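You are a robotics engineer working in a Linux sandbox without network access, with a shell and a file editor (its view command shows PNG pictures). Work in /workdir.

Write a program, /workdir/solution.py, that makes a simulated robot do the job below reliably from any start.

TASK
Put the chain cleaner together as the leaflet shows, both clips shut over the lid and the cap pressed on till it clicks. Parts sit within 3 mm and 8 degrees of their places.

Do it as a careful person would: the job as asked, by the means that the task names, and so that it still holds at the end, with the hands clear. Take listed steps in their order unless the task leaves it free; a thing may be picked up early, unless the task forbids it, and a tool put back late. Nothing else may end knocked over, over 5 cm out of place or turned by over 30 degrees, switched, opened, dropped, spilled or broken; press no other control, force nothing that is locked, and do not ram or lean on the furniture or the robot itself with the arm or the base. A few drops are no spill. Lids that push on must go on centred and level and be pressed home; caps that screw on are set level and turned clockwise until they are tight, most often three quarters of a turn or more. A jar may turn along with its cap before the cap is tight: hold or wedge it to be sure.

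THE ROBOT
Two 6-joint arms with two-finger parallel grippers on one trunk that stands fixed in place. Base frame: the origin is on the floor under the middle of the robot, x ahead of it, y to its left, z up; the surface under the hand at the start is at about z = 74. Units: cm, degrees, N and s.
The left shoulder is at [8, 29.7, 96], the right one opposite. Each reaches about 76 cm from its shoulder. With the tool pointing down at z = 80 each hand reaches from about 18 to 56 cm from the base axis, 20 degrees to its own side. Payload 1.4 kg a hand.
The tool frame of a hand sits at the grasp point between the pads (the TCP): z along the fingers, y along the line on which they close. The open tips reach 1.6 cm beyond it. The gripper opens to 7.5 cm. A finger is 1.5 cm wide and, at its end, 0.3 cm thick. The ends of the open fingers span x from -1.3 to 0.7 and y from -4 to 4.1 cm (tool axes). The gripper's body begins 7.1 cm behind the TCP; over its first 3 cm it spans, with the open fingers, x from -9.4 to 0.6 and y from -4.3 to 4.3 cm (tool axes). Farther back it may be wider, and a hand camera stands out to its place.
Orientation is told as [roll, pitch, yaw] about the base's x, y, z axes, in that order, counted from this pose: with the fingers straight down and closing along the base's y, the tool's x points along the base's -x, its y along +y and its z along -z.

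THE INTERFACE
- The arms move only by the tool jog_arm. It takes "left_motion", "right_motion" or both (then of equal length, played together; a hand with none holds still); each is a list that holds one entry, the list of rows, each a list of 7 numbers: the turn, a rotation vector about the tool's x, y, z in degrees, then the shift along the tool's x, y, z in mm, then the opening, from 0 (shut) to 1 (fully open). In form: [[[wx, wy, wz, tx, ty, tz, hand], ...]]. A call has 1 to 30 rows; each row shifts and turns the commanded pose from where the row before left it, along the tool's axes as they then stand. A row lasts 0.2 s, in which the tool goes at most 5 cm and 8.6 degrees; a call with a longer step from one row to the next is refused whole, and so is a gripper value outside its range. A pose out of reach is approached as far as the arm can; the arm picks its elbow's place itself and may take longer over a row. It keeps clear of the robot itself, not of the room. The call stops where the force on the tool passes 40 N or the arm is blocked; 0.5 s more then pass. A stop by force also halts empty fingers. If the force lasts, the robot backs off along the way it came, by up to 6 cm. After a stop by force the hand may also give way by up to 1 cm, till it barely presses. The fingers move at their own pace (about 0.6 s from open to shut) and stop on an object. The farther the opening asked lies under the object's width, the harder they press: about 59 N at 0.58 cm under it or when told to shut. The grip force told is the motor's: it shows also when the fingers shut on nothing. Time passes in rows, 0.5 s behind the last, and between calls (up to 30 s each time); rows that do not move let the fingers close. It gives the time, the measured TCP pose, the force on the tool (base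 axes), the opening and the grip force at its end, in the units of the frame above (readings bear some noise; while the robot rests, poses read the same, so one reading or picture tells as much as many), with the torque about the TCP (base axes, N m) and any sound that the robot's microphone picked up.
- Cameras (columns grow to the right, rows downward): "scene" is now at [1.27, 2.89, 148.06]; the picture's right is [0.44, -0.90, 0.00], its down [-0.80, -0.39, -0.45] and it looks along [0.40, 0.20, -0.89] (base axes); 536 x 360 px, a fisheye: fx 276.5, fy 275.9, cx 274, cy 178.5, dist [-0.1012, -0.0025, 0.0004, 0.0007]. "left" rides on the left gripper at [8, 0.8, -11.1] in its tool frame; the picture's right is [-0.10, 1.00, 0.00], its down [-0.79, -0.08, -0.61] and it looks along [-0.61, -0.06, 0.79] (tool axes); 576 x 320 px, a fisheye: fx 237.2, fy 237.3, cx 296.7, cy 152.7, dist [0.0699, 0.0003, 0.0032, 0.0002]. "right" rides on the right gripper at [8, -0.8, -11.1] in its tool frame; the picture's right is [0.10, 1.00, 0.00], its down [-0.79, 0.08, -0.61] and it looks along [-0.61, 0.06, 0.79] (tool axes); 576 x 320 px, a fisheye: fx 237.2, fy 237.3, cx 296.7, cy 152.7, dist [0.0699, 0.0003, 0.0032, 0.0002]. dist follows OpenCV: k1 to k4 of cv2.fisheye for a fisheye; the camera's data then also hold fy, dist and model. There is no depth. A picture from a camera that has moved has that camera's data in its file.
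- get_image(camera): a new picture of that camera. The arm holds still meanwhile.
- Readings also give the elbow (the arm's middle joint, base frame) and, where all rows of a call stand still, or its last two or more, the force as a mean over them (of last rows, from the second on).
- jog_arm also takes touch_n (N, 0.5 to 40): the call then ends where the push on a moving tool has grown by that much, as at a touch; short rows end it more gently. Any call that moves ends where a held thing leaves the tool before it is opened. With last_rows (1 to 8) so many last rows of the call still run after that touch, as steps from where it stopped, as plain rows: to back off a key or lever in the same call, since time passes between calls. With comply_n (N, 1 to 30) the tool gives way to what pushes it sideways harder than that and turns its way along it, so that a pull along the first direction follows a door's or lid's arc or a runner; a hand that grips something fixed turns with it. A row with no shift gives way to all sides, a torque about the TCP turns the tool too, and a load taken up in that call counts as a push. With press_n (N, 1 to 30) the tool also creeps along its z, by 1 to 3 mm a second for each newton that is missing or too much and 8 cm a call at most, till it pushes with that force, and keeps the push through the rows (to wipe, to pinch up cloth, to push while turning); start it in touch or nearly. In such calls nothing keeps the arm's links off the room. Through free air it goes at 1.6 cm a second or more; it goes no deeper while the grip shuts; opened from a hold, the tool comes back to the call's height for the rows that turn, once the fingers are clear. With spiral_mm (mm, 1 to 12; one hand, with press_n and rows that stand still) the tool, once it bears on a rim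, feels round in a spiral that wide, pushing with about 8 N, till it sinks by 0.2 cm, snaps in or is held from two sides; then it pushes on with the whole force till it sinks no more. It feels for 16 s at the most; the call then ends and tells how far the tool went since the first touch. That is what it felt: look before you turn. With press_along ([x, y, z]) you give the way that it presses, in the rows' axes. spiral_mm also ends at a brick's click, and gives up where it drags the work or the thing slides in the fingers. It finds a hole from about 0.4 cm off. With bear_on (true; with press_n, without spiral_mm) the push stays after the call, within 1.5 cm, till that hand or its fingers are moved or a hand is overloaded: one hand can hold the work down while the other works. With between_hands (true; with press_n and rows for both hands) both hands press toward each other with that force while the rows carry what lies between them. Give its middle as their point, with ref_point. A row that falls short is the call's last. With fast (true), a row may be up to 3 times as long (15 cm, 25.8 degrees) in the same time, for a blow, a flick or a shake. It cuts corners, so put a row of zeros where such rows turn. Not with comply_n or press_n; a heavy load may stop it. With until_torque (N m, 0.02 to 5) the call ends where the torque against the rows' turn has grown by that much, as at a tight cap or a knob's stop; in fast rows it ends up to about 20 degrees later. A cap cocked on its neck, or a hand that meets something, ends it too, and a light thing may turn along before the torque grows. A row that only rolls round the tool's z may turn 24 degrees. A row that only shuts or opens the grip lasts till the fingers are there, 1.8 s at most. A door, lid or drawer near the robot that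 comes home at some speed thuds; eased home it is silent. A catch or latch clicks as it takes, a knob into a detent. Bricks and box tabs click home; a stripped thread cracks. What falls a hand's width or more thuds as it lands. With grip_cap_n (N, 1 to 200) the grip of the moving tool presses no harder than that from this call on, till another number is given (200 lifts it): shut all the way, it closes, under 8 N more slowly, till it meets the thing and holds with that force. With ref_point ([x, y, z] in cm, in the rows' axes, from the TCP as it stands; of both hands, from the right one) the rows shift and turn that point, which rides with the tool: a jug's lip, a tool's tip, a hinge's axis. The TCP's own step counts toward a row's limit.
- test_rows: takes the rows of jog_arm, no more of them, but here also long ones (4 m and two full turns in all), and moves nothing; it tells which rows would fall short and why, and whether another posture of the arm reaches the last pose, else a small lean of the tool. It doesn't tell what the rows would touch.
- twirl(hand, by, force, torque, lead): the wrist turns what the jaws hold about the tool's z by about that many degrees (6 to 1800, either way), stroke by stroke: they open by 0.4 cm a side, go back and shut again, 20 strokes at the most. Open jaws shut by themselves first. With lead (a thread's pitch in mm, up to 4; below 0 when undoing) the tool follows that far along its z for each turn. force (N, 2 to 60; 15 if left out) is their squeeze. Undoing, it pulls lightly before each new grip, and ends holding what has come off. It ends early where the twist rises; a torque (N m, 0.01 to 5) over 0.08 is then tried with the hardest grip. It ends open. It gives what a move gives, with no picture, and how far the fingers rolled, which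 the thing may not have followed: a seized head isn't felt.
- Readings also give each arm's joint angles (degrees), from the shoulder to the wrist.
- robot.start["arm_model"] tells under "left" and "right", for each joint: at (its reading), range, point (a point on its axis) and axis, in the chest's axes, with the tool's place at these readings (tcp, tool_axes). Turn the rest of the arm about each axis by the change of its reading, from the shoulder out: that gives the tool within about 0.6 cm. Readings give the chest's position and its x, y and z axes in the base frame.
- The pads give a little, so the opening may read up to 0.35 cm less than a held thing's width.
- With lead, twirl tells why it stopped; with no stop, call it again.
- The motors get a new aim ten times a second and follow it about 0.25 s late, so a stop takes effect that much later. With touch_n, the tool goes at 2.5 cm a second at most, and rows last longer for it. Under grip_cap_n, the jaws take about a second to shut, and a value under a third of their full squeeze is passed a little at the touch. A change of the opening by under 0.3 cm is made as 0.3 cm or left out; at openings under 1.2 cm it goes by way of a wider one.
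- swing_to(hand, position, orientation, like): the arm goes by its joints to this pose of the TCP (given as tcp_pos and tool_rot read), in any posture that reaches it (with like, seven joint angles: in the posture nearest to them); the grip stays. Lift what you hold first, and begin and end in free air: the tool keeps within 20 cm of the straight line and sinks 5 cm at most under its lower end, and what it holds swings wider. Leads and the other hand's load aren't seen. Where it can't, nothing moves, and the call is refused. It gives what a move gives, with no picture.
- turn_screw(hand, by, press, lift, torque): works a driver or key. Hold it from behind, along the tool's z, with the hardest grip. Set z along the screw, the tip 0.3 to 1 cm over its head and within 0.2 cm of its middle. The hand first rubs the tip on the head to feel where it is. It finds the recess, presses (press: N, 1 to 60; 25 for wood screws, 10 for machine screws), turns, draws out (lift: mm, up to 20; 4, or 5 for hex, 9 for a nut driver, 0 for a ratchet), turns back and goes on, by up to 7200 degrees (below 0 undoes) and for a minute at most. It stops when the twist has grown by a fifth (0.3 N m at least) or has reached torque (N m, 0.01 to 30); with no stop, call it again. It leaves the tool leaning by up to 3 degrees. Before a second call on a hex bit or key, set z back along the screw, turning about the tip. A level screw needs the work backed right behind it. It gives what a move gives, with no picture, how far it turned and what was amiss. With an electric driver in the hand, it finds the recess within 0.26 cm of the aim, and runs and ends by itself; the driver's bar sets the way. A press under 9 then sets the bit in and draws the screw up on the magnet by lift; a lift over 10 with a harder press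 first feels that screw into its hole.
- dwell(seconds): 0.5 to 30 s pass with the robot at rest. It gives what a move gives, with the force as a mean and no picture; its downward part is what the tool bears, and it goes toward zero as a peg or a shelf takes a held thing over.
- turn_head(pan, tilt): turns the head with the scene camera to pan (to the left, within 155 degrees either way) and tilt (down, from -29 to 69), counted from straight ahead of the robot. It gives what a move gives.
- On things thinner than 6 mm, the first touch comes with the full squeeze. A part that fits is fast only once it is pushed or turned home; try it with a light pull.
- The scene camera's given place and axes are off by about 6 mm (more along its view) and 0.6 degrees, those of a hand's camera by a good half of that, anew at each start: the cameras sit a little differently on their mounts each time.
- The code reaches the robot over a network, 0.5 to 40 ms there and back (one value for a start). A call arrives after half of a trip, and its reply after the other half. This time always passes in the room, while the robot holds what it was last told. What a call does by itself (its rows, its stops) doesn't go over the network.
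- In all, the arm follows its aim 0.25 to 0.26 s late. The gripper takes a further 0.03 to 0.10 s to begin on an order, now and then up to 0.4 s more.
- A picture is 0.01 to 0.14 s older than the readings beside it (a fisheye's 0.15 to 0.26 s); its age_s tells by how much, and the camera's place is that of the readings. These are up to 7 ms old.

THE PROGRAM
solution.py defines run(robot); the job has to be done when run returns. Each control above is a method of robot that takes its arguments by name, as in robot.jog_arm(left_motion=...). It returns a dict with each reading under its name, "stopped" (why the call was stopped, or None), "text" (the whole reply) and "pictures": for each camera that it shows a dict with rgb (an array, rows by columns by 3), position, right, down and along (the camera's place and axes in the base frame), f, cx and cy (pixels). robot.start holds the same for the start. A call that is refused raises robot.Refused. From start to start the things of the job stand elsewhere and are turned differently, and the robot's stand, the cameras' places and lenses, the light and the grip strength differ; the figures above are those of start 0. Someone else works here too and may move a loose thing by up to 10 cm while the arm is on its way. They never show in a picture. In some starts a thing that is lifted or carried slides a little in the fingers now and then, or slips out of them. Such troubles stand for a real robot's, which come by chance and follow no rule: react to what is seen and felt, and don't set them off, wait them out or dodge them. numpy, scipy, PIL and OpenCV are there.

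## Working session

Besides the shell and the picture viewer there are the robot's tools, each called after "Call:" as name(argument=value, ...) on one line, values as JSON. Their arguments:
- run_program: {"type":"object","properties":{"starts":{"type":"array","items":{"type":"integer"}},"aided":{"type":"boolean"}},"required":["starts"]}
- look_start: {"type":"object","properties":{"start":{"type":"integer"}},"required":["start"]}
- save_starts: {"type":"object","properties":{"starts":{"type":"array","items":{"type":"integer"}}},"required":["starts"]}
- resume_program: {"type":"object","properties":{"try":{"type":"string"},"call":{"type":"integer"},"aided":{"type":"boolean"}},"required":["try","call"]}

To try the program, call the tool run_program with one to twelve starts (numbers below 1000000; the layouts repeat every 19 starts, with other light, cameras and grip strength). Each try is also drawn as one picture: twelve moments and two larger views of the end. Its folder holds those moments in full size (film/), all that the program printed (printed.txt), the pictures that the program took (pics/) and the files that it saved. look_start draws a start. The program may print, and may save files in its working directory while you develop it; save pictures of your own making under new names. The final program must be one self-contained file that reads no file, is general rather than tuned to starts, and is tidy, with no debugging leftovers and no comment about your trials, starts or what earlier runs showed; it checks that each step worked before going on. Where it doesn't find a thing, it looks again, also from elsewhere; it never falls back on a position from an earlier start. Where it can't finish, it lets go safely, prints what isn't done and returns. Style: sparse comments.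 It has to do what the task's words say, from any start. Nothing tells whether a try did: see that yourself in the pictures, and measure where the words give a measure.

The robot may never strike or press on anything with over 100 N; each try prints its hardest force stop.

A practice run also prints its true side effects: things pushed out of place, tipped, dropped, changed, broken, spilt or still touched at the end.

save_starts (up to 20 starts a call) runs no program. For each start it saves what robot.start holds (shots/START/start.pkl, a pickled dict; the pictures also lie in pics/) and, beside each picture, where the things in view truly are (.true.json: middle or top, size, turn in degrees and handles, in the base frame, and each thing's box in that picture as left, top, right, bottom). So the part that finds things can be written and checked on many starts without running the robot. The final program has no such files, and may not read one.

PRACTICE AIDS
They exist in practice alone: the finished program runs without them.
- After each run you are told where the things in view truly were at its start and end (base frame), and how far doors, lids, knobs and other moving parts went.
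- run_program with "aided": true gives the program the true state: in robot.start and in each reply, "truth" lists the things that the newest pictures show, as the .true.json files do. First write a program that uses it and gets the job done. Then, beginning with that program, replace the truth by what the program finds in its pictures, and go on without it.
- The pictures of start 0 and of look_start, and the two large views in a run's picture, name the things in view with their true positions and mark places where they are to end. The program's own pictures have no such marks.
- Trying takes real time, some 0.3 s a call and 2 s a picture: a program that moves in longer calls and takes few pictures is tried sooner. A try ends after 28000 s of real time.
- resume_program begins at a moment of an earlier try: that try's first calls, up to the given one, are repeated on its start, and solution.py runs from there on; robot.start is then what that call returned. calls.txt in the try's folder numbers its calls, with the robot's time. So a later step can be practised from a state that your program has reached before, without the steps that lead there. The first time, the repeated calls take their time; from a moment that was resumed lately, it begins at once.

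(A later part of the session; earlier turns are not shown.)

```bash
cd /workdir && cat src/i_find.py src/j_plan.py
```

```text
# ---------------------------------------------------------------- finding things

CELLS = np.moveaxis(np.mgrid[10:90.0, -50:70.0], 0, 2)
CELLS = np.dstack([CELLS, np.full(CELLS.shape[:2], TABLE)])
SURE = {"paddle": 1.15}


def in_reach(p):
    return (p[..., 0] > 17) & (p[..., 0] < 84) & (p[..., 1] > -38) & (p[..., 1] < 58)


class Finder:
    """Searches pictures for the things, and maps what else stands on the table."""

    def __init__(self, world):
        self.world = world
        self.bare = np.zeros(CELLS.shape[:2], bool)
        self.seen, self.paper = self.bare.copy(), self.bare.copy()
        self.eye = self.room = None

    def covered(self, eye, bodies):
        rays = (CELLS - eye).reshape(-1, 3)
        hidden = sum(np.isfinite(solid.hit(apply(inv(T), eye), rays @ T[:3, :3])) for _, solid, T, _ in bodies)
        return ndimage.binary_dilation(hidden.reshape(self.bare.shape) > 0, np.ones((3, 3)), 2)

    def map(self, picture):
        camera = self.world.camera(picture)[0]
        uv = picture.project(apply(inv(camera), CELLS))
        free = picture.shows(uv, 6) & (unit(CELLS - camera[:3, 3])[..., 2] < -0.5)
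        free &= ~self.covered(camera[:3, 3], self.world.bodies())
        self.bare |= free & (sample(picture.likeness("table"), uv) > 0.5)
        if picture.camera == "scene":
            self.eye = camera[:3, 3]
            self.seen |= free
            self.paper |= free & (sample(picture.likeness("paper"), uv) > 0.5)
        self.build()

    def explain(self, name):
        self.seen &= ~self.covered(self.eye, [b for b in self.world.bodies() if b[0] == name])
        self.build()

    def build(self):
        """Large white patches are upright sheets; whatever else is not table counts as low."""
        clutter = ndimage.binary_opening(self.seen & ~self.bare, np.ones((2, 2)))
        sheets = ndimage.label(ndimage.binary_closing(self.paper & ~self.bare, iterations=3) & clutter)[0]
        large = np.bincount(sheets.ravel())[sheets] * (sheets > 0) > 130
        tall = ndimage.binary_dilation(ndimage.binary_fill_holes(large), iterations=3, mask=clutter)
        self.room = [ndimage.distance_transform_edt(~m) - ndimage.distance_transform_edt(m) for m in (clutter, tall)]

    def clearance(self, p):
        """Distance of points from the clutter."""
        at = (p[:, :2] - CELLS[0, 0, :2])[:, ::-1]
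        low, tall = (sample(np.float32(room), at) for room in self.room)
        return np.minimum(np.maximum(low, p[:, 2] - TABLE - 4.2), np.maximum(tall + 0.15 * (p[:, 2] - TABLE), p[:, 2] - TABLE - 28))

    def blind_spots(self):
        """Places all over the table, beginning with those where most is unexplained."""
        table = ndimage.binary_closing(self.bare, iterations=5) & in_reach(CELLS)
        doubt, spots = ndimage.gaussian_filter(np.float32(table & ~self.bare), 3) + 1e-3 * table, []
        while doubt.max() > 5e-4 and len(spots) < 10:
            spots.append(CELLS[np.unravel_index(doubt.argmax(), doubt.shape)])
            doubt[np.linalg.norm(CELLS - spots[-1], axis=2) < 14] = 0
        return spots

    def seeds(self, picture, camera, thing, rest, others, count):
        """Places on the table where a patch of the thing's colour lies."""
        solid = thing.solids[0][0]
        centre = apply(rest, solid.centre)
        uv = np.moveaxis(np.mgrid[:picture.size[1], :picture.size[0]][::-1], 0, 2)[::2, ::2]
        spots = on_plane(camera, picture.ray(uv), TABLE + centre[2])
        usable = in_reach(spots) & picture.shows(uv)
        if not usable.any():
            return []
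        size = min(solid.radius, 0.4 * solid.radius + 0.6) * picture.focal[0] / (camera[2, 3] - TABLE) / 1.3
        like, wood = picture.likeness(solid.colour), picture.likeness("wood")
        response = cv2.GaussianBlur(like, (0, 0), 0.5 * size) * cv2.GaussianBlur(wood, (0, 0), 2 * size + 1)
        response = response[::2, ::2] * usable
        peaks = (response == ndimage.maximum_filter(response, 2 * int(0.6 * size + 1) + 1)) & (response > 0.05)
        spots = spots[peaks][np.argsort(-response[peaks])]
        for _, other, T, _ in others:
            spots = spots[~(other.hit(apply(inv(T), camera[:3, 3]), (spots - camera[:3, 3]) @ T[:3, :3]) < 1.1)]
        return spots[:count]

    def rate(self, picture, camera, thing, T, others, window):
        """Score of a pose on the table, and the pose slid to where it fits best."""
        mine = [(None, solid, T @ local, None) for solid, local in thing.solids]
        centre = apply(T, mine[0][1].centre)
        scale = picture.focal[0] / np.linalg.norm(centre - camera[:3, 3])
        score, offset, share = self.world.match(picture, camera, mine, others, window * scale, on_wood=True)
        moved = on_plane(camera, picture.ray(picture.project(apply(inv(camera), centre)) + offset), centre[2])
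        return score * min(1.0, 0.3 + share), shift(*(moved - centre)) @ T

    def settle(self, picture, camera, thing, T, others, period):
        """The best few turns and shifts of a pose on the table, with their scores."""
        def turned(T, angle, window):
            return self.rate(picture, camera, thing, shift(*T[:3, 3]) @ turn(z=angle) @ shift(*-T[:3, 3]) @ T, others, window)

        tries = [turned(T, a, 0.4 + 0.5 * thing.solids[0][0].radius) for a in np.arange(0, max(min(period, 180), 1), 22.5)]
        scores = np.array([score for score, _ in tries])
        peaks = (scores >= np.maximum(np.roll(scores, 1), np.roll(scores, -1))) & (scores > max(0.2, 0.88 * scores.max()))
        out = []
        for i in np.flatnonzero(peaks)[:3]:
            for flip in (0, 180) if period == 360 else (0,):
                best = turned(tries[i][1], flip, 1.0)
                for angle in (10, 5, 2.5) if period else ():
                    best = max([best] + [turned(best[1], a, 0.5) for a in (-angle, angle)], key=lambda t: t[0])
                out.append(best)
        return out

    def search(self, picture, name, count=4):
        """Poses on the table at which the picture may show the thing, best first."""
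        thing, camera = self.world.things[name], self.world.camera(picture)[0]
        others = [b for b in self.world.bodies() if b[0] != name and self.world.root(b[0]) != name]
        found = []
        rest, period = shift(z=thing.rest), PERIOD.get(thing.kind, 180)
        for spot in self.seeds(picture, camera, thing, rest, others, count):
            if all(np.linalg.norm(spot[:2] - T[:2, 3]) > 0.8 * thing.solids[0][0].radius for _, T in found):
                found += self.settle(picture, camera, thing, shift(*spot[:2], TABLE) @ rest, others, period)
        return sorted(found, key=lambda t: -t[0])

    def identify(self, picture, name):
        """Takes the thing into the world if a hand's picture shows it beyond doubt."""
        world, thing = self.world, self.world.things[name]
        before, best = (world.x.copy(), world.P.copy(), thing.parent, thing.T), (SURE.get(thing.kind, 1.35),)
        for score, T in self.search(picture, name)[:4]:
            if score > 0.42 and np.linalg.norm(T[:3, 3] - picture.given[:3, 3]) < 46:
                world.put(name, None, T, spread(2, 2, 0.01, 0.1, 0.1, 6))
                x, P, share = world.fit(picture, [name], slide=False)
                others = [b for b in world.bodies(x) if b[0] != name and world.root(b[0]) != name]
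                quality = (share[name] or 0) + self.rate(picture, world.camera(picture, x)[0], thing, world.frame(name, x)[0], others, 0)[0]
                say("      identify", name, T[:2, 3], round(yaw_of(T)), round(score, 2), round(quality, 2))  #D
                if quality > best[0]:
                    best = quality, T, x, P
        world.x, world.P, thing.parent, thing.T = before
        if len(best) > 1:
            thing.parent, thing.T = None, best[1]
            world.accept(*best[2:])
            self.explain(name)
        return len(best) > 1


# ---------------------------------------------------------------- planning

AROUND = range(0, 360, 15)
# Ways to grip: point in the thing, how far the tips go past it, width, turns of the tool, cost.
# The first one, with its first turn, is the grip for fitting the part.
WHEEL_GRIPS = [((0, 0, 1.25), 0.4, 1.8, (0,), 0), ((0, 0, 0.1), 0.6, 3.3, (90, 270), 1)]
GRIPS = {
    "tub": [((-2.7, 0, 4.2), 0.6, 4.4, (0, 180), 0), ((3.6, 0, 4.3), 0.6, 4.4, (0, 180), 1.5)],
    "magnet": [((0, 0, 1.75), 0.45, 1.6, (270,), 0)],
    "sponge": [((0, 0, 4.7), 0.5, 3.6, (0,), 0), ((0, 0, 4.2), 0.6, 2.0, (90,), 0.3)],
    "brush": WHEEL_GRIPS,
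    "paddle": WHEEL_GRIPS,
    "handle": [((0, -0.5, 1.1), 0.7, 2.1, (270, 90), 0)],
    "lid": [((-1.5, 0, 2.0), 0.6, 4.4, (0,), 0), ((0, 0, 3.4), 0.4, 1.3, AROUND[:12], 1.5)],
    "cap": [((0, 0, 0.75), 0.45, 2.1, (0,), 0)],
}
FITTING_TILTS = {"magnet": (-8, 0), "handle": (-10, -3), "sponge": (0, 15), "lid": (0, 12), "cap": (0, 15)}
TILTS = (0, 15, 30, 40, 48, 56, 64, -15)
LENS = (8.4, 0, -12)
BALLS = np.array([[*LENS, 2.4], [3.5, 0, -12, 2.2], [-4.4, 0, -9.5, 5.2], [-4.4, 0, -15, 4.2]])
FINGER_BALLS = np.array([[0, 0.2, 0.9, 0.9], [-0.9, 0.4, -1, 1.6], [-1.2, 1.1, -4.3, 2.2], [-4, 0.9, -3.8, 2.0], [-8, 1.2, -5.2, 2.1]])


def grasp(point, depth, yaw, tilt):
    return shift(*point) @ turn(z=yaw) @ turn(y=-tilt) @ pose(DOWN) @ shift(z=depth - 1.6)


def symmetries(kind):
    turns = [turn(z=a) for a in {0: AROUND, 180: (0, 180), 360: (0,)}[PERIOD.get(kind, 180)]]
    return [S @ turn(y=-a) for S in turns for a in TILTS] if kind in REST else turns


def other(hand):
    return HANDS[hand == "left"]


class Pick:
    def __init__(self, cost, hand, symmetry, grip, width):
        self.cost, self.hand, self.symmetry, self.grip, self.width = cost, hand, symmetry, grip, width
        self.opening = min(OPEN, width + 1.7)


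class Planner:
    def __init__(self, rig, finder):
        self.rig, self.world, self.finder = rig, rig.world, finder
        self.random = np.random.default_rng(0)
        self.fingers = [MODELS[name][0].cloud for name in ("finger+", "finger-")]

    def obstacles(self, *without):
        return [b for b in self.world.bodies() if b[0] not in HANDS + without and self.world.root(b[0]) not in without]

    @staticmethod
    def distance(p, obstacles):
        d = np.full(len(p), 9.0)
        for _, solid, T, _ in obstacles:
            near = np.linalg.norm(p - apply(T, solid.centre), axis=1) < solid.radius + 7
            if near.any():
                d[near] = np.minimum(d[near], solid.distance(apply(inv(T), p[near])))
        return d

    def balls(self, hand, q, width):
        """The arm and hand as spheres: centres and radii."""
        _, joints, T = self.rig.arms[hand].kin.chain(q)
        own = np.concatenate([BALLS] + [(FINGER_BALLS + (0, width / 2, 0, 0)) * (1, s, 1, 1) for s in (-1, 1)])
        links = np.concatenate([np.linspace(a, b, 6)[1:] for a, b in zip(joints[1:5], joints[2:])])
        return apply(self.world.base(hand)[0], np.r_[apply(T, own[:, :3]), links]), np.r_[own[:, 3], np.full(len(links), 4.2)]

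    def present(self, hand):
        return self.balls(hand, self.rig.joints(hand), self.rig.arms[hand].width)

    @staticmethod
    def apart(a, b):
        return (np.linalg.norm(a[0][:, None] - b[0], axis=2) - a[1][:, None] - b[1]).min()

    def strain(self, hand, T, margin=2.0):
        """Joint angles for a pose and a cost that grows toward the joints' limits, or None."""
        q = self.rig.solve(hand, T, margin)
        if q is None:
            return None
        kin = self.rig.arms[hand].kin
        room = np.r_[np.minimum(q - kin.low, kin.high - q), q[2] - 25]
        return q, np.exp(-room / 8).sum() + (abs(q[4] - 90) / 70) ** 2 + (q[5] / 170) ** 2

    def hand_cost(self, hand, T, opening, obstacles, gap=0.3):
        """Cost of bringing the hand down to a pose; infinite where it would not fit."""
        found = self.strain(hand, T)
        if found is None or self.rig.solve(hand, shift(z=4) @ T) is None:
            return np.inf
        tips = np.concatenate([apply(T @ shift(y=s * opening / 2), cloud) for s, cloud in zip((1, -1), self.fingers)])
        centres, radii = (np.delete(v, np.s_[4:14], 0) for v in self.balls(hand, found[0], opening))
        fine = min(self.distance(tips + (0, 0, up), obstacles).min() for up in (0, 2))
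        coarse = (np.minimum(self.distance(centres, obstacles), centres[:, 2] - TABLE) - radii).min()
        clutter = min(self.finder.clearance(tips).min(), (self.finder.clearance(centres) - radii).min())
        if fine < gap or coarse < 0.2 or tips[:, 2].min() < TABLE + 0.1 or clutter < -2.5:
            return np.inf
        return (found[1] + (tilt_of(T) / 45) ** 2 + 1.5 * max(0, 1.2 - fine) + max(0, 1.5 - coarse)
                + 1.2 * max(0, 1.5 - clutter))

    def picks(self, name, hand, fitting, at=None):
        """Ways to take a thing, best first."""
        thing = self.world.things[name]
        at, obstacles, out = self.world.pose(name) if at is None else at, self.obstacles(name), []
        for i, (point, depth, width, yaws, cost) in enumerate(GRIPS[thing.kind][:1 if fitting else None]):
            rolls = thing.kind in REST
            tilts = FITTING_TILTS.get(thing.kind, (0,)) if fitting or (rolls and i == 0) else TILTS
            for symmetry in [np.eye(4)] if rolls and i else symmetries(thing.kind):
                for yaw in yaws[:1 if fitting else None]:
                    for k, tilt in enumerate(tilts):
                        T = at @ symmetry @ grasp(point, depth, yaw, tilt)
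                        low = apply(T, np.array([[0.55, 0, 1.6], [-0.55, 0, 1.6]]))[:, 2].min()
                        T = shift(z=max(0, TABLE + 0.28 - low)) @ T
                        pick = Pick(cost + 0.4 * k * fitting, hand, symmetry, inv(at @ symmetry) @ T, width)
                        pick.cost += self.hand_cost(hand, T, pick.opening, obstacles)
                        out.append(pick)
        return sorted((p for p in out if p.cost < np.inf), key=lambda p: p.cost)

    def work_zone(self, tub):
        """Points on the table that the tub, its handle and the fingers around them need."""
        zone = np.r_[np.mgrid[-8:9:2, -5:6:2].reshape(2, -1).T, np.mgrid[-6:-1:2, -12:-5:2].reshape(2, -1).T, [[6, -7], [8, -7]]]
        return apply(tub, np.c_[zone, np.full(len(zone), 0.8)])

    def in_the_way(self, tub):
        zone = self.work_zone(tub)
        return [name for name, thing in self.world.things.items() if name != "tub" and thing.T is not None and thing.parent is None
                and self.distance(zone, [b for b in self.obstacles() if b[0] == name]).min() < 1.6]

    def work_cost(self, tub):
        """How awkward it is to fit the parts with the tub in this pose."""
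        offset = tub[:2, 3] - self.rig.arms["left"].kin.foot
        radius, azimuth = np.linalg.norm(offset), np.degrees(np.arctan2(offset[1], offset[0]))
        room = self.finder.clearance(self.work_zone(tub)).min()
        return (((radius - 31) / 6) ** 2 + ((azimuth + 24) / 16) ** 2 + (wrap(yaw_of(tub) - azimuth) / 12) ** 2
                + 4 * max(0, 2 - room))

    def work_pose(self):
        foot = self.rig.arms["left"].kin.foot
        poses = [shift(*foot, TABLE) @ turn(z=a) @ shift(x=r) for a in range(-44, 5, 4) for r in np.arange(27, 40, 1.5)]
        poses = sorted(poses, key=self.work_cost)[:60]
        return min(poses, key=lambda T: self.work_cost(T) + 1.5 * len(self.in_the_way(T)))

    def spots(self, name, tub):
        """Free places on the table near the left arm, best first: cost and pose."""
        thing, obstacles, out = self.world.things[name], self.obstacles(name), []
        zone, cloud = self.work_zone(tub), thing.cloud()[::3]
        foot = self.rig.arms["left"].kin.foot
        for x, y in np.mgrid[24:56:2.5, -14:52:2.5].reshape(2, -1).T:
            radius = np.linalg.norm((x, y) - foot)
            for yaw in range(0, min(PERIOD.get(thing.kind, 180), 360) or 1, 30) if 24 < radius < 49 else ():
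                T = thing.on_table(x, y, yaw)
                p = apply(T, cloud)
                room = min(self.finder.clearance(p * (1, 1, 0)).min() - 1, np.linalg.norm(p[:, None, :2] - zone[:, :2], axis=2).min() - 0.5)
                if room > 1.5:
                    room = min(room, self.distance(p, obstacles).min())
                if room > 1.5:
                    out.append((((radius - 36) / 11) ** 2 + 0.5 * max(0, 4.5 - room), T))
        return sorted(out, key=lambda t: t[0])

    def transfer(self, name, goals, then_fit):
        """The best way to carry a thing to one of the goals: a pick, and the pose in which it is put down."""
        thing, obstacles = self.world.things[name], self.obstacles(name)
        picks = sorted((p for hand in HANDS for p in self.picks(name, hand, False)[:8]), key=lambda p: p.cost)
        turns = np.arange(0, 360, PERIOD.get(thing.kind, 180) or 30)
        best = (np.inf, None, None)
        for cost, goal in goals:
            if not picks or cost + picks[0].cost > best[0]:
                break
            ways = []
            for pick in picks:
                for T in (goal @ turn(z=a) @ pick.symmetry for a in turns):
                    found = self.strain(pick.hand, T @ pick.grip)
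                    if found is not None:
                        ways.append((pick.cost + found[1], pick, T))
            for _, pick, T in sorted(ways, key=lambda w: w[0])[:3]:
                total = cost + pick.cost + 0.7 * self.hand_cost(pick.hand, T @ pick.grip, pick.opening, obstacles)
                if total < best[0] and then_fit:
                    total += min([p.cost for p in self.picks(name, "left", True, goal)] + [8])
                if total < best[0]:
                    best = total, pick, T
        return best

    def view(self, hand, target, distance, wish, keep_clear=(), blockers=(), tries=500):
        """Joint angles from which the hand's camera sees a point well. wish gives the cost of a direction."""
        mount, obstacles, now, found = self.world.mounts[hand], self.obstacles(), self.rig.joints(hand), []
        for _ in range(tries):
            reach, azimuth, elevation, roll, aside = self.random.uniform((-2, 0, 22, -100, 14), (14, 360, 88, 100, 22))
            sight = turn(z=azimuth) @ turn(y=elevation - 90) @ turn(z=roll) @ pose(DOWN)
            T = shift(*target) @ sight @ shift(z=-distance - reach) @ turn(y=aside) @ shift(*-mount[:3, 3])
            q = self.strain(hand, T, 4)
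            if q is not None:
                found.append((q[1] + reach / 6 + wish(sight[:3, 2]) + np.abs(q[0] - now).sum() / 400, q[0], apply(T, mount[:3, 3])))
        for cost, q, eye in sorted(found, key=lambda t: t[0]):
            centres, radii = self.balls(hand, q, OPEN)
            room = np.minimum(np.minimum(self.distance(centres, obstacles), centres[:, 2] - TABLE - 3), self.finder.clearance(centres))
            if (room - radii).min() > 3 and all(self.apart((centres, radii), b) > 3.5 for b in keep_clear) and all(
                    solid.hit(apply(inv(T), eye), (target - eye)[None] @ T[:3, :3])[0] > 1 for _, solid, T, _ in blockers):
                return cost, q
        return np.inf, None

    def route(self, hand, goal, opening, shun):
        """A joint path to the goal that keeps clear of the table's things, and its distance from the other arm."""
        rig, start = self.rig, self.rig.joints(hand)
        kin, obstacles, width = rig.arms[hand].kin, self.obstacles(hand), max(opening, rig.arms[hand].width)
        held = [apply(thing.T, thing.cloud()[::4]) for thing in self.world.things.values() if thing.parent == hand]
        base, partner = self.world.base(hand)[0], self.present(other(hand))

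        def room(q):
            centres, radii = self.balls(hand, q, width)
            for cloud in held:
                centres, radii = np.r_[centres, apply(base @ kin.forward(q), cloud)], np.r_[radii, np.zeros(len(cloud))]
            free = np.minimum(np.minimum(self.distance(centres, obstacles), centres[:, 2] - TABLE), self.finder.clearance(centres))
            return (free - radii).min(), self.apart((centres, radii), partner)

        def raised(q, height):
            T = base @ kin.forward(q)
            up = rig.solve(hand, shift(z=max(0, TABLE + height - T[2, 3])) @ T)
            return [] if up is None or T[2, 3] > TABLE + height - 1 else [up]

        def home(q):
            return [np.r_[min(q[0], 50), PARK[1:5], q[5]]]

        ends, best = (room(start)[0], room(goal)[0]), (-np.inf,)
        for vias in ([], raised(start, 12) + raised(goal, 12), raised(start, 18) + raised(goal, 18),
                     raised(start, 14) + home(start) + raised(goal, 14), raised(start, 14) + home(goal) + raised(goal, 14),
                     raised(start, 14) + home(start) + home(goal) + raised(goal, 14)):
            path = rig.joint_path(hand, vias + [goal])
            gone = np.r_[0, np.cumsum(np.linalg.norm(np.diff([kin.forward(q)[:3, 3] for q in path], axis=0), axis=1))]
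            needed = np.minimum(3.0, np.minimum(ends[0] + 0.3 * gone, ends[1] + 0.3 * (gone[-1] - gone)) - 0.4)
            free, apart = np.array([room(q) for q in path]).T
            worth = min(0, (free - needed).min()) + shun * min(0, apart.min() - 2.5)
            if worth > best[0]:
                best = worth, path, apart.min()
            if worth == 0:
                break
        say("      route", hand, round(best[0], 1), len(best[1]), round(best[2], 1)) if best[0] < 0 else 0  #D
        return best[1:]
```

```bash
cd /workdir && cat src/k_hands.py src/m_job.py
```

```text
# ---------------------------------------------------------------- handling things

SQUEEZE = {"sponge": 8, "cap": 18, "handle": 30}
NUDGED = spread(0.25, 0.25, 0.005, 0.05, 0.05, 2)
SLID = spread(0.12, 0.02, 0.12, 0.6, 3, 0.6)
SUBSETS = [[j for j in range(6) if n >> j & 1] for n in range(1, 64)]


class Hands:
    def __init__(self, robot):
        self.rig = Rig(robot)
        self.world, self.things = self.rig.world, self.rig.world.things
        self.finder = Finder(self.world)
        self.planner = Planner(self.rig, self.finder)

    def held(self, hand):
        return next((name for name, thing in self.things.items() if thing.parent == hand), None)

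    def unsettle(self, name, scale=1.0):
        """Allows for a thing having moved, in the ways that it can."""
        thing = self.things[name]
        if thing.parent in HANDS:
            self.world.loosen(name, scale * SLID, thing.pads)
        elif thing.parent is None:
            self.world.loosen(name, scale * NUDGED, pose(thing.T[:3, :3].T))
        else:
            self.world.loosen(name, scale * spread(0.1, 0.1, 0.12, 2, 2, 2))

    def see(self, hand, *names):
        """Takes a picture and updates the things from it. Tells for each whether it was there (None: out of view)."""
        world, names = self.world, [name for name in names if self.things[name].T is not None]
        self.picture = picture = self.rig.look(hand)
        x, P, share = world.fit(picture, [hand] + names)
        for name in names:
            if share[name] is not None and share[name] < 0.55:
                before = world.P.copy()
                self.unsettle(name, 3)
                again = world.fit(picture, [hand] + names)
                if (again[2][name] or 0) > share[name] + 0.12:
                    x, P, share = again
                else:
                    world.P = before
        there = {name: None if share[name] is None else bool(share[name] > 0.28) for name in names}
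        if False in there.values():
            x, P, _ = world.fit(picture, [hand] + [name for name in names if there[name]])
        world.accept(x, P)
        report(self, hand, share)  #D
        return there

    def travel(self, hand, goal, opening=None):
        """Goes to joint angles or a pose by a clear way; an idle other arm makes room."""
        q = goal if goal.ndim == 1 else self.rig.solve(hand, goal)
        if q is None:
            raise Failed(f"the {hand} hand cannot reach there")
        idle = self.held(other(hand)) is None and np.abs(self.rig.joints(other(hand)) - PARK).max() > 5
        path, apart = self.planner.route(hand, q, opening or 0, 0.1 if idle else 1)
        if apart < 2.5 and idle:
            self.rig.follow(other(hand), self.planner.route(other(hand), PARK, 0, 1)[0])
            path = self.planner.route(hand, q, opening or 0, 1)[0]
        self.rig.follow(hand, path, opening)

    def park(self, hand):
        if np.abs(self.rig.joints(hand) - PARK).max() > 5:
            self.rig.follow(hand, self.planner.route(hand, PARK, OPEN, 1)[0], None if self.held(hand) else OPEN)

    def lift(self, hand, height):
        """Raises the hand, drawing it in where it is at the end of its reach."""
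        T = self.world.pose(hand)
        inward = unit(self.rig.arms[hand].kin.foot - T[:2, 3])
        goals = [shift(*inward * d, height) @ T for d in (0, 0.5, 1.5, 3, -2)]
        self.rig.line(hand, [next((G for G in goals if self.rig.solve(hand, G) is not None), goals[0])])

    def miss(self, hand, local, goal, tolerance, arc):
        """Error of a frame on the tool from its goal and what each joint does to it, both in tolerances.
        With arc, it is the error that would remain after the shoulder alone has set the height."""
        T, axes = self.world.pose(hand) @ local, np.kron(np.eye(2), goal[:3, :3].T)
        error = axes @ np.r_[goal[:3, 3] - T[:3, 3], rotvec(goal[:3, :3] @ T[:3, :3].T)]
        J = axes @ self.rig.arms[hand].kin.jacobian(self.rig.joints(hand), apply(inv(self.world.base(hand)[0]), T[:3, 3]))
        M = np.eye(6)
        M[:2, 2] = -arc * J[:2, 1] / J[2, 1]
        return M @ error / tolerance, M @ J / tolerance[:, None]

    def steer(self, hand, local, goal, tolerance, arc=False, tries=8):
        """Joints stop with some scatter, so few are moved at a time, again and again till the error is small."""
        for n in range(tries):
            error, J = self.miss(hand, local, goal, tolerance, arc)
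            say("        steer", error) if VERBOSE else 0  #D
            if np.abs(error).max() < 1:
                return n
            best = (-np.inf, None)
            for joints in SUBSETS:
                A, step = J[:, joints], np.zeros(6)
                step[joints] = np.linalg.solve(A.T @ A + 0.05 * np.eye(len(joints)), A.T @ error)
                rest, scatter = np.abs(error - J @ step), np.sqrt((A * A).sum(1) * 0.16 ** 2 + 0.02)
                chance = np.log(special.ndtr((1 - rest) / scatter) - special.ndtr((-1 - rest) / scatter) + 1e-12).sum()
                best = max(best, (chance - 0.1 * rest @ rest, step), key=lambda t: t[0])
            self.rig.follow(hand, [self.rig.joints(hand) + best[1].clip(-2.5, 2.5)], least=0.02)
        return tries

    def confirm(self, hand, name):
        """Makes sure that a loose thing still lies where it was."""
        before = self.world.pose(name)
        near = [n for n, t in self.things.items() if n != name and t.T is not None and t.parent is None
                and np.linalg.norm(t.T[:2, 3] - before[:2, 3]) < (24 if n == "tub" else 12)]
        for n in near + [name]:
            self.unsettle(n, 0.1)
        for n, there in self.see(hand, name, *near).items():
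            if there is False and not self.finder.identify(self.picture, n):
                self.lose(n)
        if self.things[name].T is None:
            raise Failed(f"the {name} is not where it was")
        moved = inv(before) @ self.world.pose(name)
        if np.linalg.norm(moved[:2, 3]) > 2 or abs(wrap(yaw_of(moved))) * (PERIOD.get(self.things[name].kind, 1) > 0) > 20:
            raise Failed(f"the {name} has moved")

    def lose(self, name):
        thing = self.things[name]
        say("    LOST", name)  #D
        if thing.T is not None:
            thing.last = self.world.pose(name)[:3, 3]
        thing.T = thing.parent = None

    def take(self, name, pick):
        hand, rig, world, thing = pick.hand, self.rig, self.world, self.things[name]

        def goal(up=0.0):
            return shift(z=up) @ world.pose(name) @ pick.symmetry @ pick.grip

        self.travel(hand, goal(4), pick.opening)
        self.confirm(hand, name)
        rig.line(hand, [goal(1.8)])
        self.confirm(hand, name)
        self.steer(hand, np.eye(4), goal(1.8), spread(0.25, 0.2, 0.4, 2.5, 3, 3), tries=3)
        rig.line(hand, [goal()])
        self.confirm(hand, name)
        self.steer(hand, shift(z=1.1), goal() @ shift(z=1.1), spread(0.13, 0.12, 0.11, 1.2, 2, 2), tries=6)
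        rig.grip(hand, 0, SQUEEZE.get(thing.kind, 22))
        width = rig.arms[hand].width
        say("    took", name, "width", width, rig.reply[hand + "_grasp_force"])  #D
        if not -(1.2 if name == "sponge" else 0.55) < width - pick.width < 0.35:
            rig.grip(hand, pick.opening)
            self.unsettle(name, 2)
            raise Failed(f"the {name} is not in the fingers")
        world.hand_over(name, hand, pick.symmetry)
        thing.pads = pick.grip @ shift(z=1.1)
        pads = thing.T @ thing.pads
        squared = pose(rot(np.cross(pads[:3, 1], (0, 1, 0))) @ pads[:3, :3], pads[:3, 3] * (1, 0, 1))
        world.put(name, hand, squared @ inv(thing.pads), np.zeros(6))
        self.unsettle(name)
        self.see(hand, name)
        self.lift(hand, 3)
        self.check_grip(hand, name)

    def check_grip(self, hand, name, *others):
        self.unsettle(name, 0.3)
        there = self.see(hand, name, *others)
        if self.rig.arms[hand].width < 0.6 or there[name] is False:
            raise Failed(f"the {name} has slipped")
        return there

    def put_down(self, hand, name, goal):
        rig, world, thing = self.rig, self.world, self.things[name]
        self.travel(hand, shift(z=3) @ goal @ inv(thing.T))
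        self.check_grip(hand, name)
        rig.line(hand, [shift(z=0.7) @ goal @ inv(thing.T)])
        self.steer(hand, thing.T, shift(z=0.5) @ goal, spread(0.4, 0.4, 0.3, 1.5, 1.5, 3), tries=4)
        rig.line(hand, [shift(z=TABLE - 0.12 - apply(world.pose(name), thing.cloud())[:, 2].min()) @ world.pose(hand)], free=False)
        T = world.pose(name)
        rig.grip(hand, min(OPEN, rig.arms[hand].width + 1.5))
        world.put(name, None, thing.on_table(*T[:2, 3], yaw_of(T)), 2 * NUDGED)
        self.lift(hand, 4)
        self.confirm(hand, name)


# ---------------------------------------------------------------- the job

# For each part: its place, how far above that it first meets a rim, and how closely it must be aimed.
WHEEL_AIM = spread(0.08, 0.025, 0.13, 1.0, 8, 1.5)
SEATS = {
    "magnet": (shift(*CUP, 0.25), 1.08, spread(0.035, 0.035, 0.13, 2, 2, 10)),
    "sponge": (shift(6.11, 0, 0.3), 4.5, spread(0.05, 0.04, 0.13, 1.2, 1.2, 1.0)),
    "brush 1": (shift(NOTCHES[0], 0, 4.1), 1.0, WHEEL_AIM),
    "paddle": (shift(NOTCHES[1], 0, 4.1), 1.0, WHEEL_AIM),
    "brush 2": (shift(NOTCHES[2], 0, 4.1), 1.0, WHEEL_AIM),
    "handle": (shift(SLOT, -6.75, 0), 2.4, spread(0.03, 0.04, 0.13, 1.5, 1.5, 1.5)),
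    "lid": (shift(0, 0, 4.1), 0.7, spread(0.04, 0.035, 0.13, 0.8, 0.4, 0.3)),
    "cap": (shift(0, 0, 2.8), 0.87, spread(0.035, 0.035, 0.13, 1.5, 1.5, 15)),
}
HEAD_VIEWS = ((35, 55), (-18, 55), (10, 55))
GAP = 0.25


class Job(Hands):
    def __init__(self, robot):
        super().__init__(robot)
        self.site = None

    def unknown(self):
        return [name for name, thing in self.things.items() if thing.T is None]

    def scan(self, views=HEAD_VIEWS):
        """Maps the table with the head camera. Gives, for each missing thing, places where it may be."""
        hints = []
        for hand in HANDS:
            self.park(hand)
        for pan, tilt in views:
            self.rig.turn_head(pan, tilt)
            picture = self.rig.look("scene")
            self.finder.map(picture)
            for name in self.unknown():
                hints += [(score, name, T[:3, 3]) for score, T in self.finder.search(picture, name, 6) if score > 0.3]
        return [hint[1:] for hint in sorted(hints, key=lambda h: (h[1] != "tub", -h[0]))]

    def inspect(self, point, hands=HANDS, wish=lambda d: 1.5 * (1 + d[2])):
        """Looks at a place from near by, and takes in whatever missing thing shows there."""
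        views = [(*self.planner.view(hand, point, 22, wish), hand) for hand in hands]
        cost, q, hand = min(views, key=lambda v: v[0])
        if q is None:
            return
        self.travel(hand, q, OPEN)
        loose = [name for name, thing in self.things.items() if thing.T is not None and thing.parent is None]
        there = self.see(hand, *loose)
        for name in self.unknown():
            self.finder.identify(self.picture, name)
        self.finder.map(self.picture)

    def search(self, *wanted):
        """Looks till the wanted things are known: where they were, where the head camera hints, then everywhere."""
        def visit(places):
            looked = []
            for name, point in places:
                if set(wanted) & set(self.unknown()) and name in self.unknown() and all(np.linalg.norm(point - p) > 5 for p in looked):
                    looked.append(point)
                    self.inspect(np.r_[point[:2], TABLE + 1.5])

        visit([(name, self.things[name].last) for name in wanted if self.things[name].last is not None])
        for thorough in (False, True):
            missing = [name for name in wanted if name in self.unknown()]
            if missing:
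                visit([hint for hint in self.scan() if hint[0] in missing])
            if missing and thorough:
                spots = self.finder.blind_spots()
                visit([(name, point) for point in spots for name in missing])

    def prepare(self):
        for hand in HANDS:
            self.rig.follow(hand, self.rig.joint_path(hand, [PARK]), OPEN)
            self.see(hand)
        for name, point in self.scan():
            if name in self.unknown() and name == "tub":
                self.inspect(point)
        self.search(*KINDS)

    def need(self, name):
        if name in self.unknown():
            self.search(name)
        if name in self.unknown():
            raise Failed(f"the {name} was not found")

    def move(self, name, goals, then_fit):
        _, pick, goal = self.planner.transfer(name, goals, then_fit)
        if pick is None:
            raise Failed(f"the {name} is out of reach")
        say("  move", name, pick.hand, round(pick.cost, 1), goal[:2, 3], round(yaw_of(goal)))  #D
        self.take(name, pick)
        self.put_down(pick.hand, name, goal)

    def set_up_tub(self):
        """Brings the tub to where the left hand works well and the right one can watch."""
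        planner = self.planner
        for _ in range(8):
            self.need("tub")
            tub, site = self.world.pose("tub"), planner.work_pose()
            placed = planner.work_cost(tub) < planner.work_cost(site) + 3
            self.site = tub if placed else site
            in_the_way = planner.in_the_way(self.site)
            if in_the_way:
                self.move(in_the_way[0], planner.spots(in_the_way[0], self.site)[:150], True)
            elif placed:
                return
            else:
                self.move("tub", [(0, site)] + [(5 + abs(a) / 60, site @ turn(z=a)) for a in (45, -45, 75, -75, 105, -105)], False)
        raise Failed("the tub could not be set up")

    def fetch(self, name):
        for hop in range(4):
            self.need(name)
            picks = self.planner.picks(name, "left", True)
            if picks and picks[0].cost < 2.5 + 2 * hop:
                return self.take(name, picks[0])
            self.move(name, self.planner.spots(name, self.site)[:150], True)
        raise Failed(f"the {name} could not be taken")

    def watch(self, point, poses):
        """Sets the right hand's camera to see a point from the front while the left hand is at these poses."""
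        front, width = self.world.pose("tub")[:3, 1], self.rig.arms["left"].width
        joints = [q for q in (self.rig.solve("left", T) for T in poses) if q is not None] + [self.rig.joints("left")]
        palm = [(None, MODELS["palm"][0], poses[0], None)]
        cost, q = self.planner.view("right", point, 22, lambda d: 3 * (1 - d @ front) + 2 * d[2] ** 2,
                                    [self.planner.balls("left", q, width + 1) for q in joints], palm, tries=1500)
        if q is None:
            raise Failed("the right hand finds no place to watch from")
        self.travel("right", q, OPEN)

    def insert(self, name, base):
        """Leads the held part into its place."""
        rig, world, thing = self.rig, self.world, self.things[name]
        place, entry, aim = SEATS[name]

        def seat(up=0.0):
            return world.pose(base) @ shift(z=up) @ place

        def tool(up):
            return seat(up) @ inv(thing.T)

        def look():
            self.check_grip("left", name, "tub")
            if self.see("right", name, "tub")["tub"] is False:
                raise Failed("the tub has moved")

        self.travel("left", tool(entry + 3))
        self.unsettle(name)
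        self.unsettle("tub", 0.3)
        self.check_grip("left", name, "tub")
        tip = np.array([0, 4.3 * (name == "handle"), 0.0])
        self.watch(apply(seat(entry), tip), [tool(entry), tool(0), tool(entry + 3)])
        for attempt in range(5):
            look()
            rig.line("left", [tool(entry + 0.8)])
            for _ in range(4):
                look()
                down = rig.arms["left"].kin.jacobian(rig.joints("left"), apply(seat(entry), tip))[:3, 1]
                goal = shift(*down * GAP / down[2]) @ seat(entry) @ shift(*tip)
                if self.steer("left", thing.T @ shift(*tip), goal, aim, arc=True, tries=12) == 0:
                    break
            height = (inv(seat(entry)) @ world.pose(name) @ shift(*tip))[2, 3]
            rig.follow("left", [rig.joints("left") + np.eye(6)[1] * (height + 0.4) / -down[2]], free=False)
            self.unsettle("tub")
            self.unsettle(name, 0.5)
            look()
            height = (inv(seat(entry)) @ world.pose(name) @ shift(*tip))[2, 3]
            say("    ENGAGE", name, attempt, round(height, 2))  #D
            if height < -0.15:
                break
            rig.line("left", [shift(z=0.8) @ world.pose("left")], free=False)
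        else:
            raise Failed(f"the {name} does not go in")
        rig.line("left", [tool(0.45 if name == "sponge" else -0.05)], step=0.4, free=False)
        self.unsettle("tub")
        self.unsettle(name, 0.5)
        look()
        rig.grip("left", min(OPEN, rig.arms["left"].width + 0.9))
        world.put(name, base, place, np.zeros(6))
        self.unsettle("tub", 0.5)
        self.unsettle(name)
        self.lift("left", 4)
        self.see("left", name, "tub")
        self.see("right", name, "tub")
        say("    SEATED", name, (inv(place) @ thing.T)[:3, 3], np.degrees(rotvec((inv(place) @ thing.T)[:3, :3])))  #D

    def fit(self, name):
        if name not in ("cap",):
            self.set_up_tub()
        self.fetch(name)
        self.insert(name, "lid" if name == "cap" else "tub")

    def recover(self):
        for hand in HANDS:
            name = self.held(hand)
            if name:
                self.rig.grip(hand, OPEN)
                self.lose(name)
            if self.world.pose(hand)[2, 3] < TABLE + 10:
                self.lift(hand, 4)

    def attempt(self, step, *arguments, tries=4):
        for n in range(tries):
            try:
                say("STEP", step.__name__, arguments, n)  #D
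                return step(*arguments)
            except Failed as reason:
                say("  FAILED", reason)  #D
                if n == tries - 1:
                    raise
                self.recover()
```

Call:
run_program(starts=[0], aided=true)

```text
start 0: the program ran to its end; ended at 267 s after 138 calls; force stops 0; side effects: cc magnet is still touched; picture: runs/015_start0/film.png
truly, at the start (base frame, cm): blue cleaner tub middle [35.6, 14.5, 76.4], turned 1.0 degrees; round magnet middle [36.9, -6.6, 75.1], turned 162.0 degrees; yellow sponge middle [43.8, 22.3, 76.7], turned 58.0 degrees; brush wheel middle [55.5, 6.9, 75.6], turned 132.0 degrees; paddle wheel middle [41.3, 5.8, 75.6], turned -117.0 degrees; brush wheel middle [50.1, 13.8, 75.6], turned -174.0 degrees; clear cleaner lid middle [47.4, -9.5, 75.8], turned -118.0 degrees; black handle middle [34.4, 28.0, 75.1], turned 6.0 degrees; orange filler cap middle [35.3, 8.2, 74.6], turned -102.0 degrees; back orange clip middle [36.4, 19.6, 77.6], turned to 80.0 degrees (shut 0.0, open 80.0); front orange clip middle [36.5, 11.6, 77.6], turned to 80.0 degrees (shut 0.0, open 80.0); twenty-one tooth sprocket middle [23.9, -24.6, 77.7], turned -107.0 degrees; sixteen tooth sprocket middle [35.1, -24.4, 77.7], turned -119.0 degrees; thirteen tooth sprocket middle [44.5, -25.2, 77.7], turned -112.0 degrees; scrap tray middle [47.2, 40.8, 75.1], turned -90.0 degrees; fifteen tooth sprocket middle [34.1, -34.4, 77.7], turned -83.0 degrees
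truly, at the end (base frame, cm): blue cleaner tub middle [32.5, 15.2, 76.4], turned -28.0 degrees; round magnet middle [36.6, 10.3, 79.6], turned 151.0 degrees; yellow sponge middle [43.8, 22.3, 76.7], turned 58.0 degrees; brush wheel middle [55.5, 6.9, 75.6], turned 132.0 degrees; paddle wheel middle [41.3, 5.8, 75.6], turned -117.0 degrees; brush wheel middle [50.1, 13.8, 75.6], turned -174.0 degrees; clear cleaner lid middle [47.4, -9.5, 75.8], turned -118.0 degrees; black handle middle [34.4, 28.0, 75.1], turned 6.0 degrees; orange filler cap middle [41.7, 30.5, 74.6], turned -15.0 degrees; front orange clip middle [31.9, 12.2, 77.6], turned to 80.1 degrees (shut 0.0, open 80.0); back orange clip middle [35.7, 19.3, 77.6], turned to 80.2 degrees (shut 0.0, open 80.0); seventeen tooth sprocket middle [23.3, -46.2, 77.7], turned -68.0 degrees; nineteen tooth sprocket middle [23.5, -36.0, 77.7], turned -104.0 degrees; fourteen tooth sprocket middle [33.5, -44.6, 77.7], turned -74.0 degrees; blue spacer middle [22.3, -55.7, 77.1], turned -90.0 degrees; blue spacer middle [28.7, -55.7, 77.1], turned -90.0 degrees
truly, parts that move: back orange clip turns from 0 (shut) to 80 (open) degrees: 80 at the start, 80 to 80.2 on the way, 80.2 at the end; front orange clip turns from 0 (shut) to 80 (open) degrees: 80 at the start, 80 to 80.1 on the way, 80.1 at the end
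```

```bash
cd /workdir && cat runs/015_start0/log.txt
```

```text
STEP prepare () 0
      [2] l
      [4] r
      [15] l
      identify tub [36.  15.2] -2 0.86 1.73
      identify tub [36.7 14.7] 172 0.67 0.87
      identify sponge [44.  21.4] 52 0.87 1.77
      identify sponge [40.   5.9] 60 0.49 0.73
      identify sponge [39.8  5.9] 15 0.49 0.64
      identify sponge [40.1  5.8] 130 0.46 0.58
      identify brush 1 [35.  24.4] 85 0.59 0.71
      identify paddle [40.6  4.8] 62 0.81 1.53
      identify paddle [40.5  4.9] 15 0.79 1.34
      identify brush 2 [35.1 24.3] 80 0.58 0.7
      identify handle [35.  27.4] 2 0.59 1.02
      identify handle [35.1 27.6] 180 0.56 0.83
      identify cap [34.7  7.7] 0 0.68 1.5
      [27] r tub 0.80 sponge 0.92 paddle 0.79 cap 0.96 err [ 0.7 -0.6  0. ] -1.0
      identify magnet [36.7 -6.8] 0 0.55 1.39
      identify brush 1 [55.2  6.2] 128 0.75 1.68
      identify brush 1 [49.5 13.2] 30 0.63 1.51
      identify brush 2 [49.6 13.2] 32 0.63 1.42
      identify lid [ 46.8 -10.3] 60 0.95 1.94
      [29] l tub 0.79 magnet 0.59 sponge 0.90 paddle 0.49 lid 0.95 cap 0.24 err [-4.4 -4.8  0. ] 0.1
      identify handle [33.9 27.7] 5 0.82 1.28
      identify handle [33.9 27.7] -175 0.82 1.2
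      [31] l
   [32] jog_arm None left hand out of reach, approached as far as the arm can: row 24 (row 24: the arm would meet the robot's body; short by 0.7 cm and 3.0 degrees)
  FAILED the left arm stopped: out of reach
STEP prepare () 1
      [34] l
      [36] r
      [56] l tub 0.78 magnet 0.65 sponge 0.85 paddle 0.53 lid 0.92 cap 0.89 err [-3.9 -5.4  0. ] 0.0
      identify handle [34.  27.6] 7 0.89 1.48
      identify handle [34.  27.6] -175 0.86 1.22
STEP fit ('magnet',) 0
  move cap left 0.1 [41.5 31. ] -15
      [58] l cap 0.91 tub 0.78 paddle 0.68 err [-7.3 -3.   0.5] 0.0
      [60] l cap 0.89 tub 0.79 paddle 0.56 err [-7.2 -3.2  0.5] 0.0
      [65] l cap 0.93 tub 0.76 paddle 0.47 err [-7.3 -3.1  0.5] 0.0
    took cap width 2.02 16.2
      [73] l cap 0.68 err [-7.4 -3.9 -0. ] 0.0
      [75] l cap 0.88 err [-6.7 -3.9 -0.6] 0.0
      [77] l cap 0.87 err [-7.1 -1.2  3.5] 0.0
      [86] l cap 0.85 tub 0.75 sponge 0.80 handle 0.53 err [-6.6 -2.5  0.5] 0.0
  move tub left 0.0 [32.5 15.9] -28
      [88] l tub 0.77 paddle 0.81 err [-6.3 -3.7 -0. ] -0.1
      [90] l tub 0.80 paddle 0.71 err [-6.3 -3.6 -0. ] -0.2
      [95] l tub 0.76 err [-6.2 -3.5 -0. ] -0.3
    took tub width 4.39 18.1
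      [103] l tub 0.82 err [-6.5 -3.6  0.7] -0.1
      [105] l tub 0.92 err [-6.5 -4.1 -0.5] 0.0
      [107] l tub 0.77 err [-5.5 -4.2  0.4] 0.0
      [112] l tub 0.75 handle 0.73 err [-5.9 -3.4 -0. ] -0.2
      [114] l magnet 0.00 tub 0.81 lid 0.97 err [-57.5 -74.3   0. ] 0.0
    LOST magnet
  FAILED the magnet is not where it was
STEP fit ('magnet',) 1
      [117] l tub 0.84 sponge 0.95 brush 1 0.90 paddle 0.81 brush 2 0.56 lid 0.97 err [-6.2 -4.1 -0. ] -0.2
      identify magnet [41.4  0. ] 0 0.9 1.74
      [119] l magnet 0.67 tub 0.75 paddle 0.78 lid 0.83 err [-6.  -3.8 -0. ] 0.0
      [121] l magnet 0.69 tub 0.74 paddle 0.82 lid 0.82 err [-5.9 -3.8 -0. ] 0.0
      [126] l magnet 0.55 tub 0.77 paddle 0.80 lid 0.81 err [-5.9 -3.7 -0. ] 0.0
    took magnet width 1.47 17.1
      [134] l magnet 0.45 err [-7.7 -4.4  0.3] 0.0
      [136] l magnet 0.76 err [-7.2 -5.   0.9] 0.0
      [138] l magnet 0.48 tub 0.59 rel.err [-0.1  0.4  1.2] 0.2 true [ 4.2 -2.3 42.5] y-1 t1
  FAILED the right hand finds no place to watch from
Traceback (most recent call last):
  File "solution.py", line 1680, in run
    job.attempt(job.fit,name,tries=2)
    ~~~~~~~~~~~^^^^^^^^^^^^^^^^^^^^^^
  File "solution.py", line 1610, in attempt
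    return step(*arguments)
  File "solution.py", line 1595, in fit
    self.insert(name, "lid" if name == "cap" else "tub")
    ~~~~~~~~~~~^^^^^^^^^^^^^^^^^^^^^^^^^^^^^^^^^^^^^^^^^
  File "solution.py", line 1556, in insert
    self.watch(apply(seat(entry), tip), [tool(entry), tool(0), tool(entry + 3)])
    ~~~~~~~~~~^^^^^^^^^^^^^^^^^^^^^^^^^^^^^^^^^^^^^^^^^^^^^^^^^^^^^^^^^^^^^^^^^^
  File "solution.py", line 1532, in watch
    raise Failed("the right hand finds no place to watch from")
<run_path>.Failed: the right hand finds no place to watch from
```

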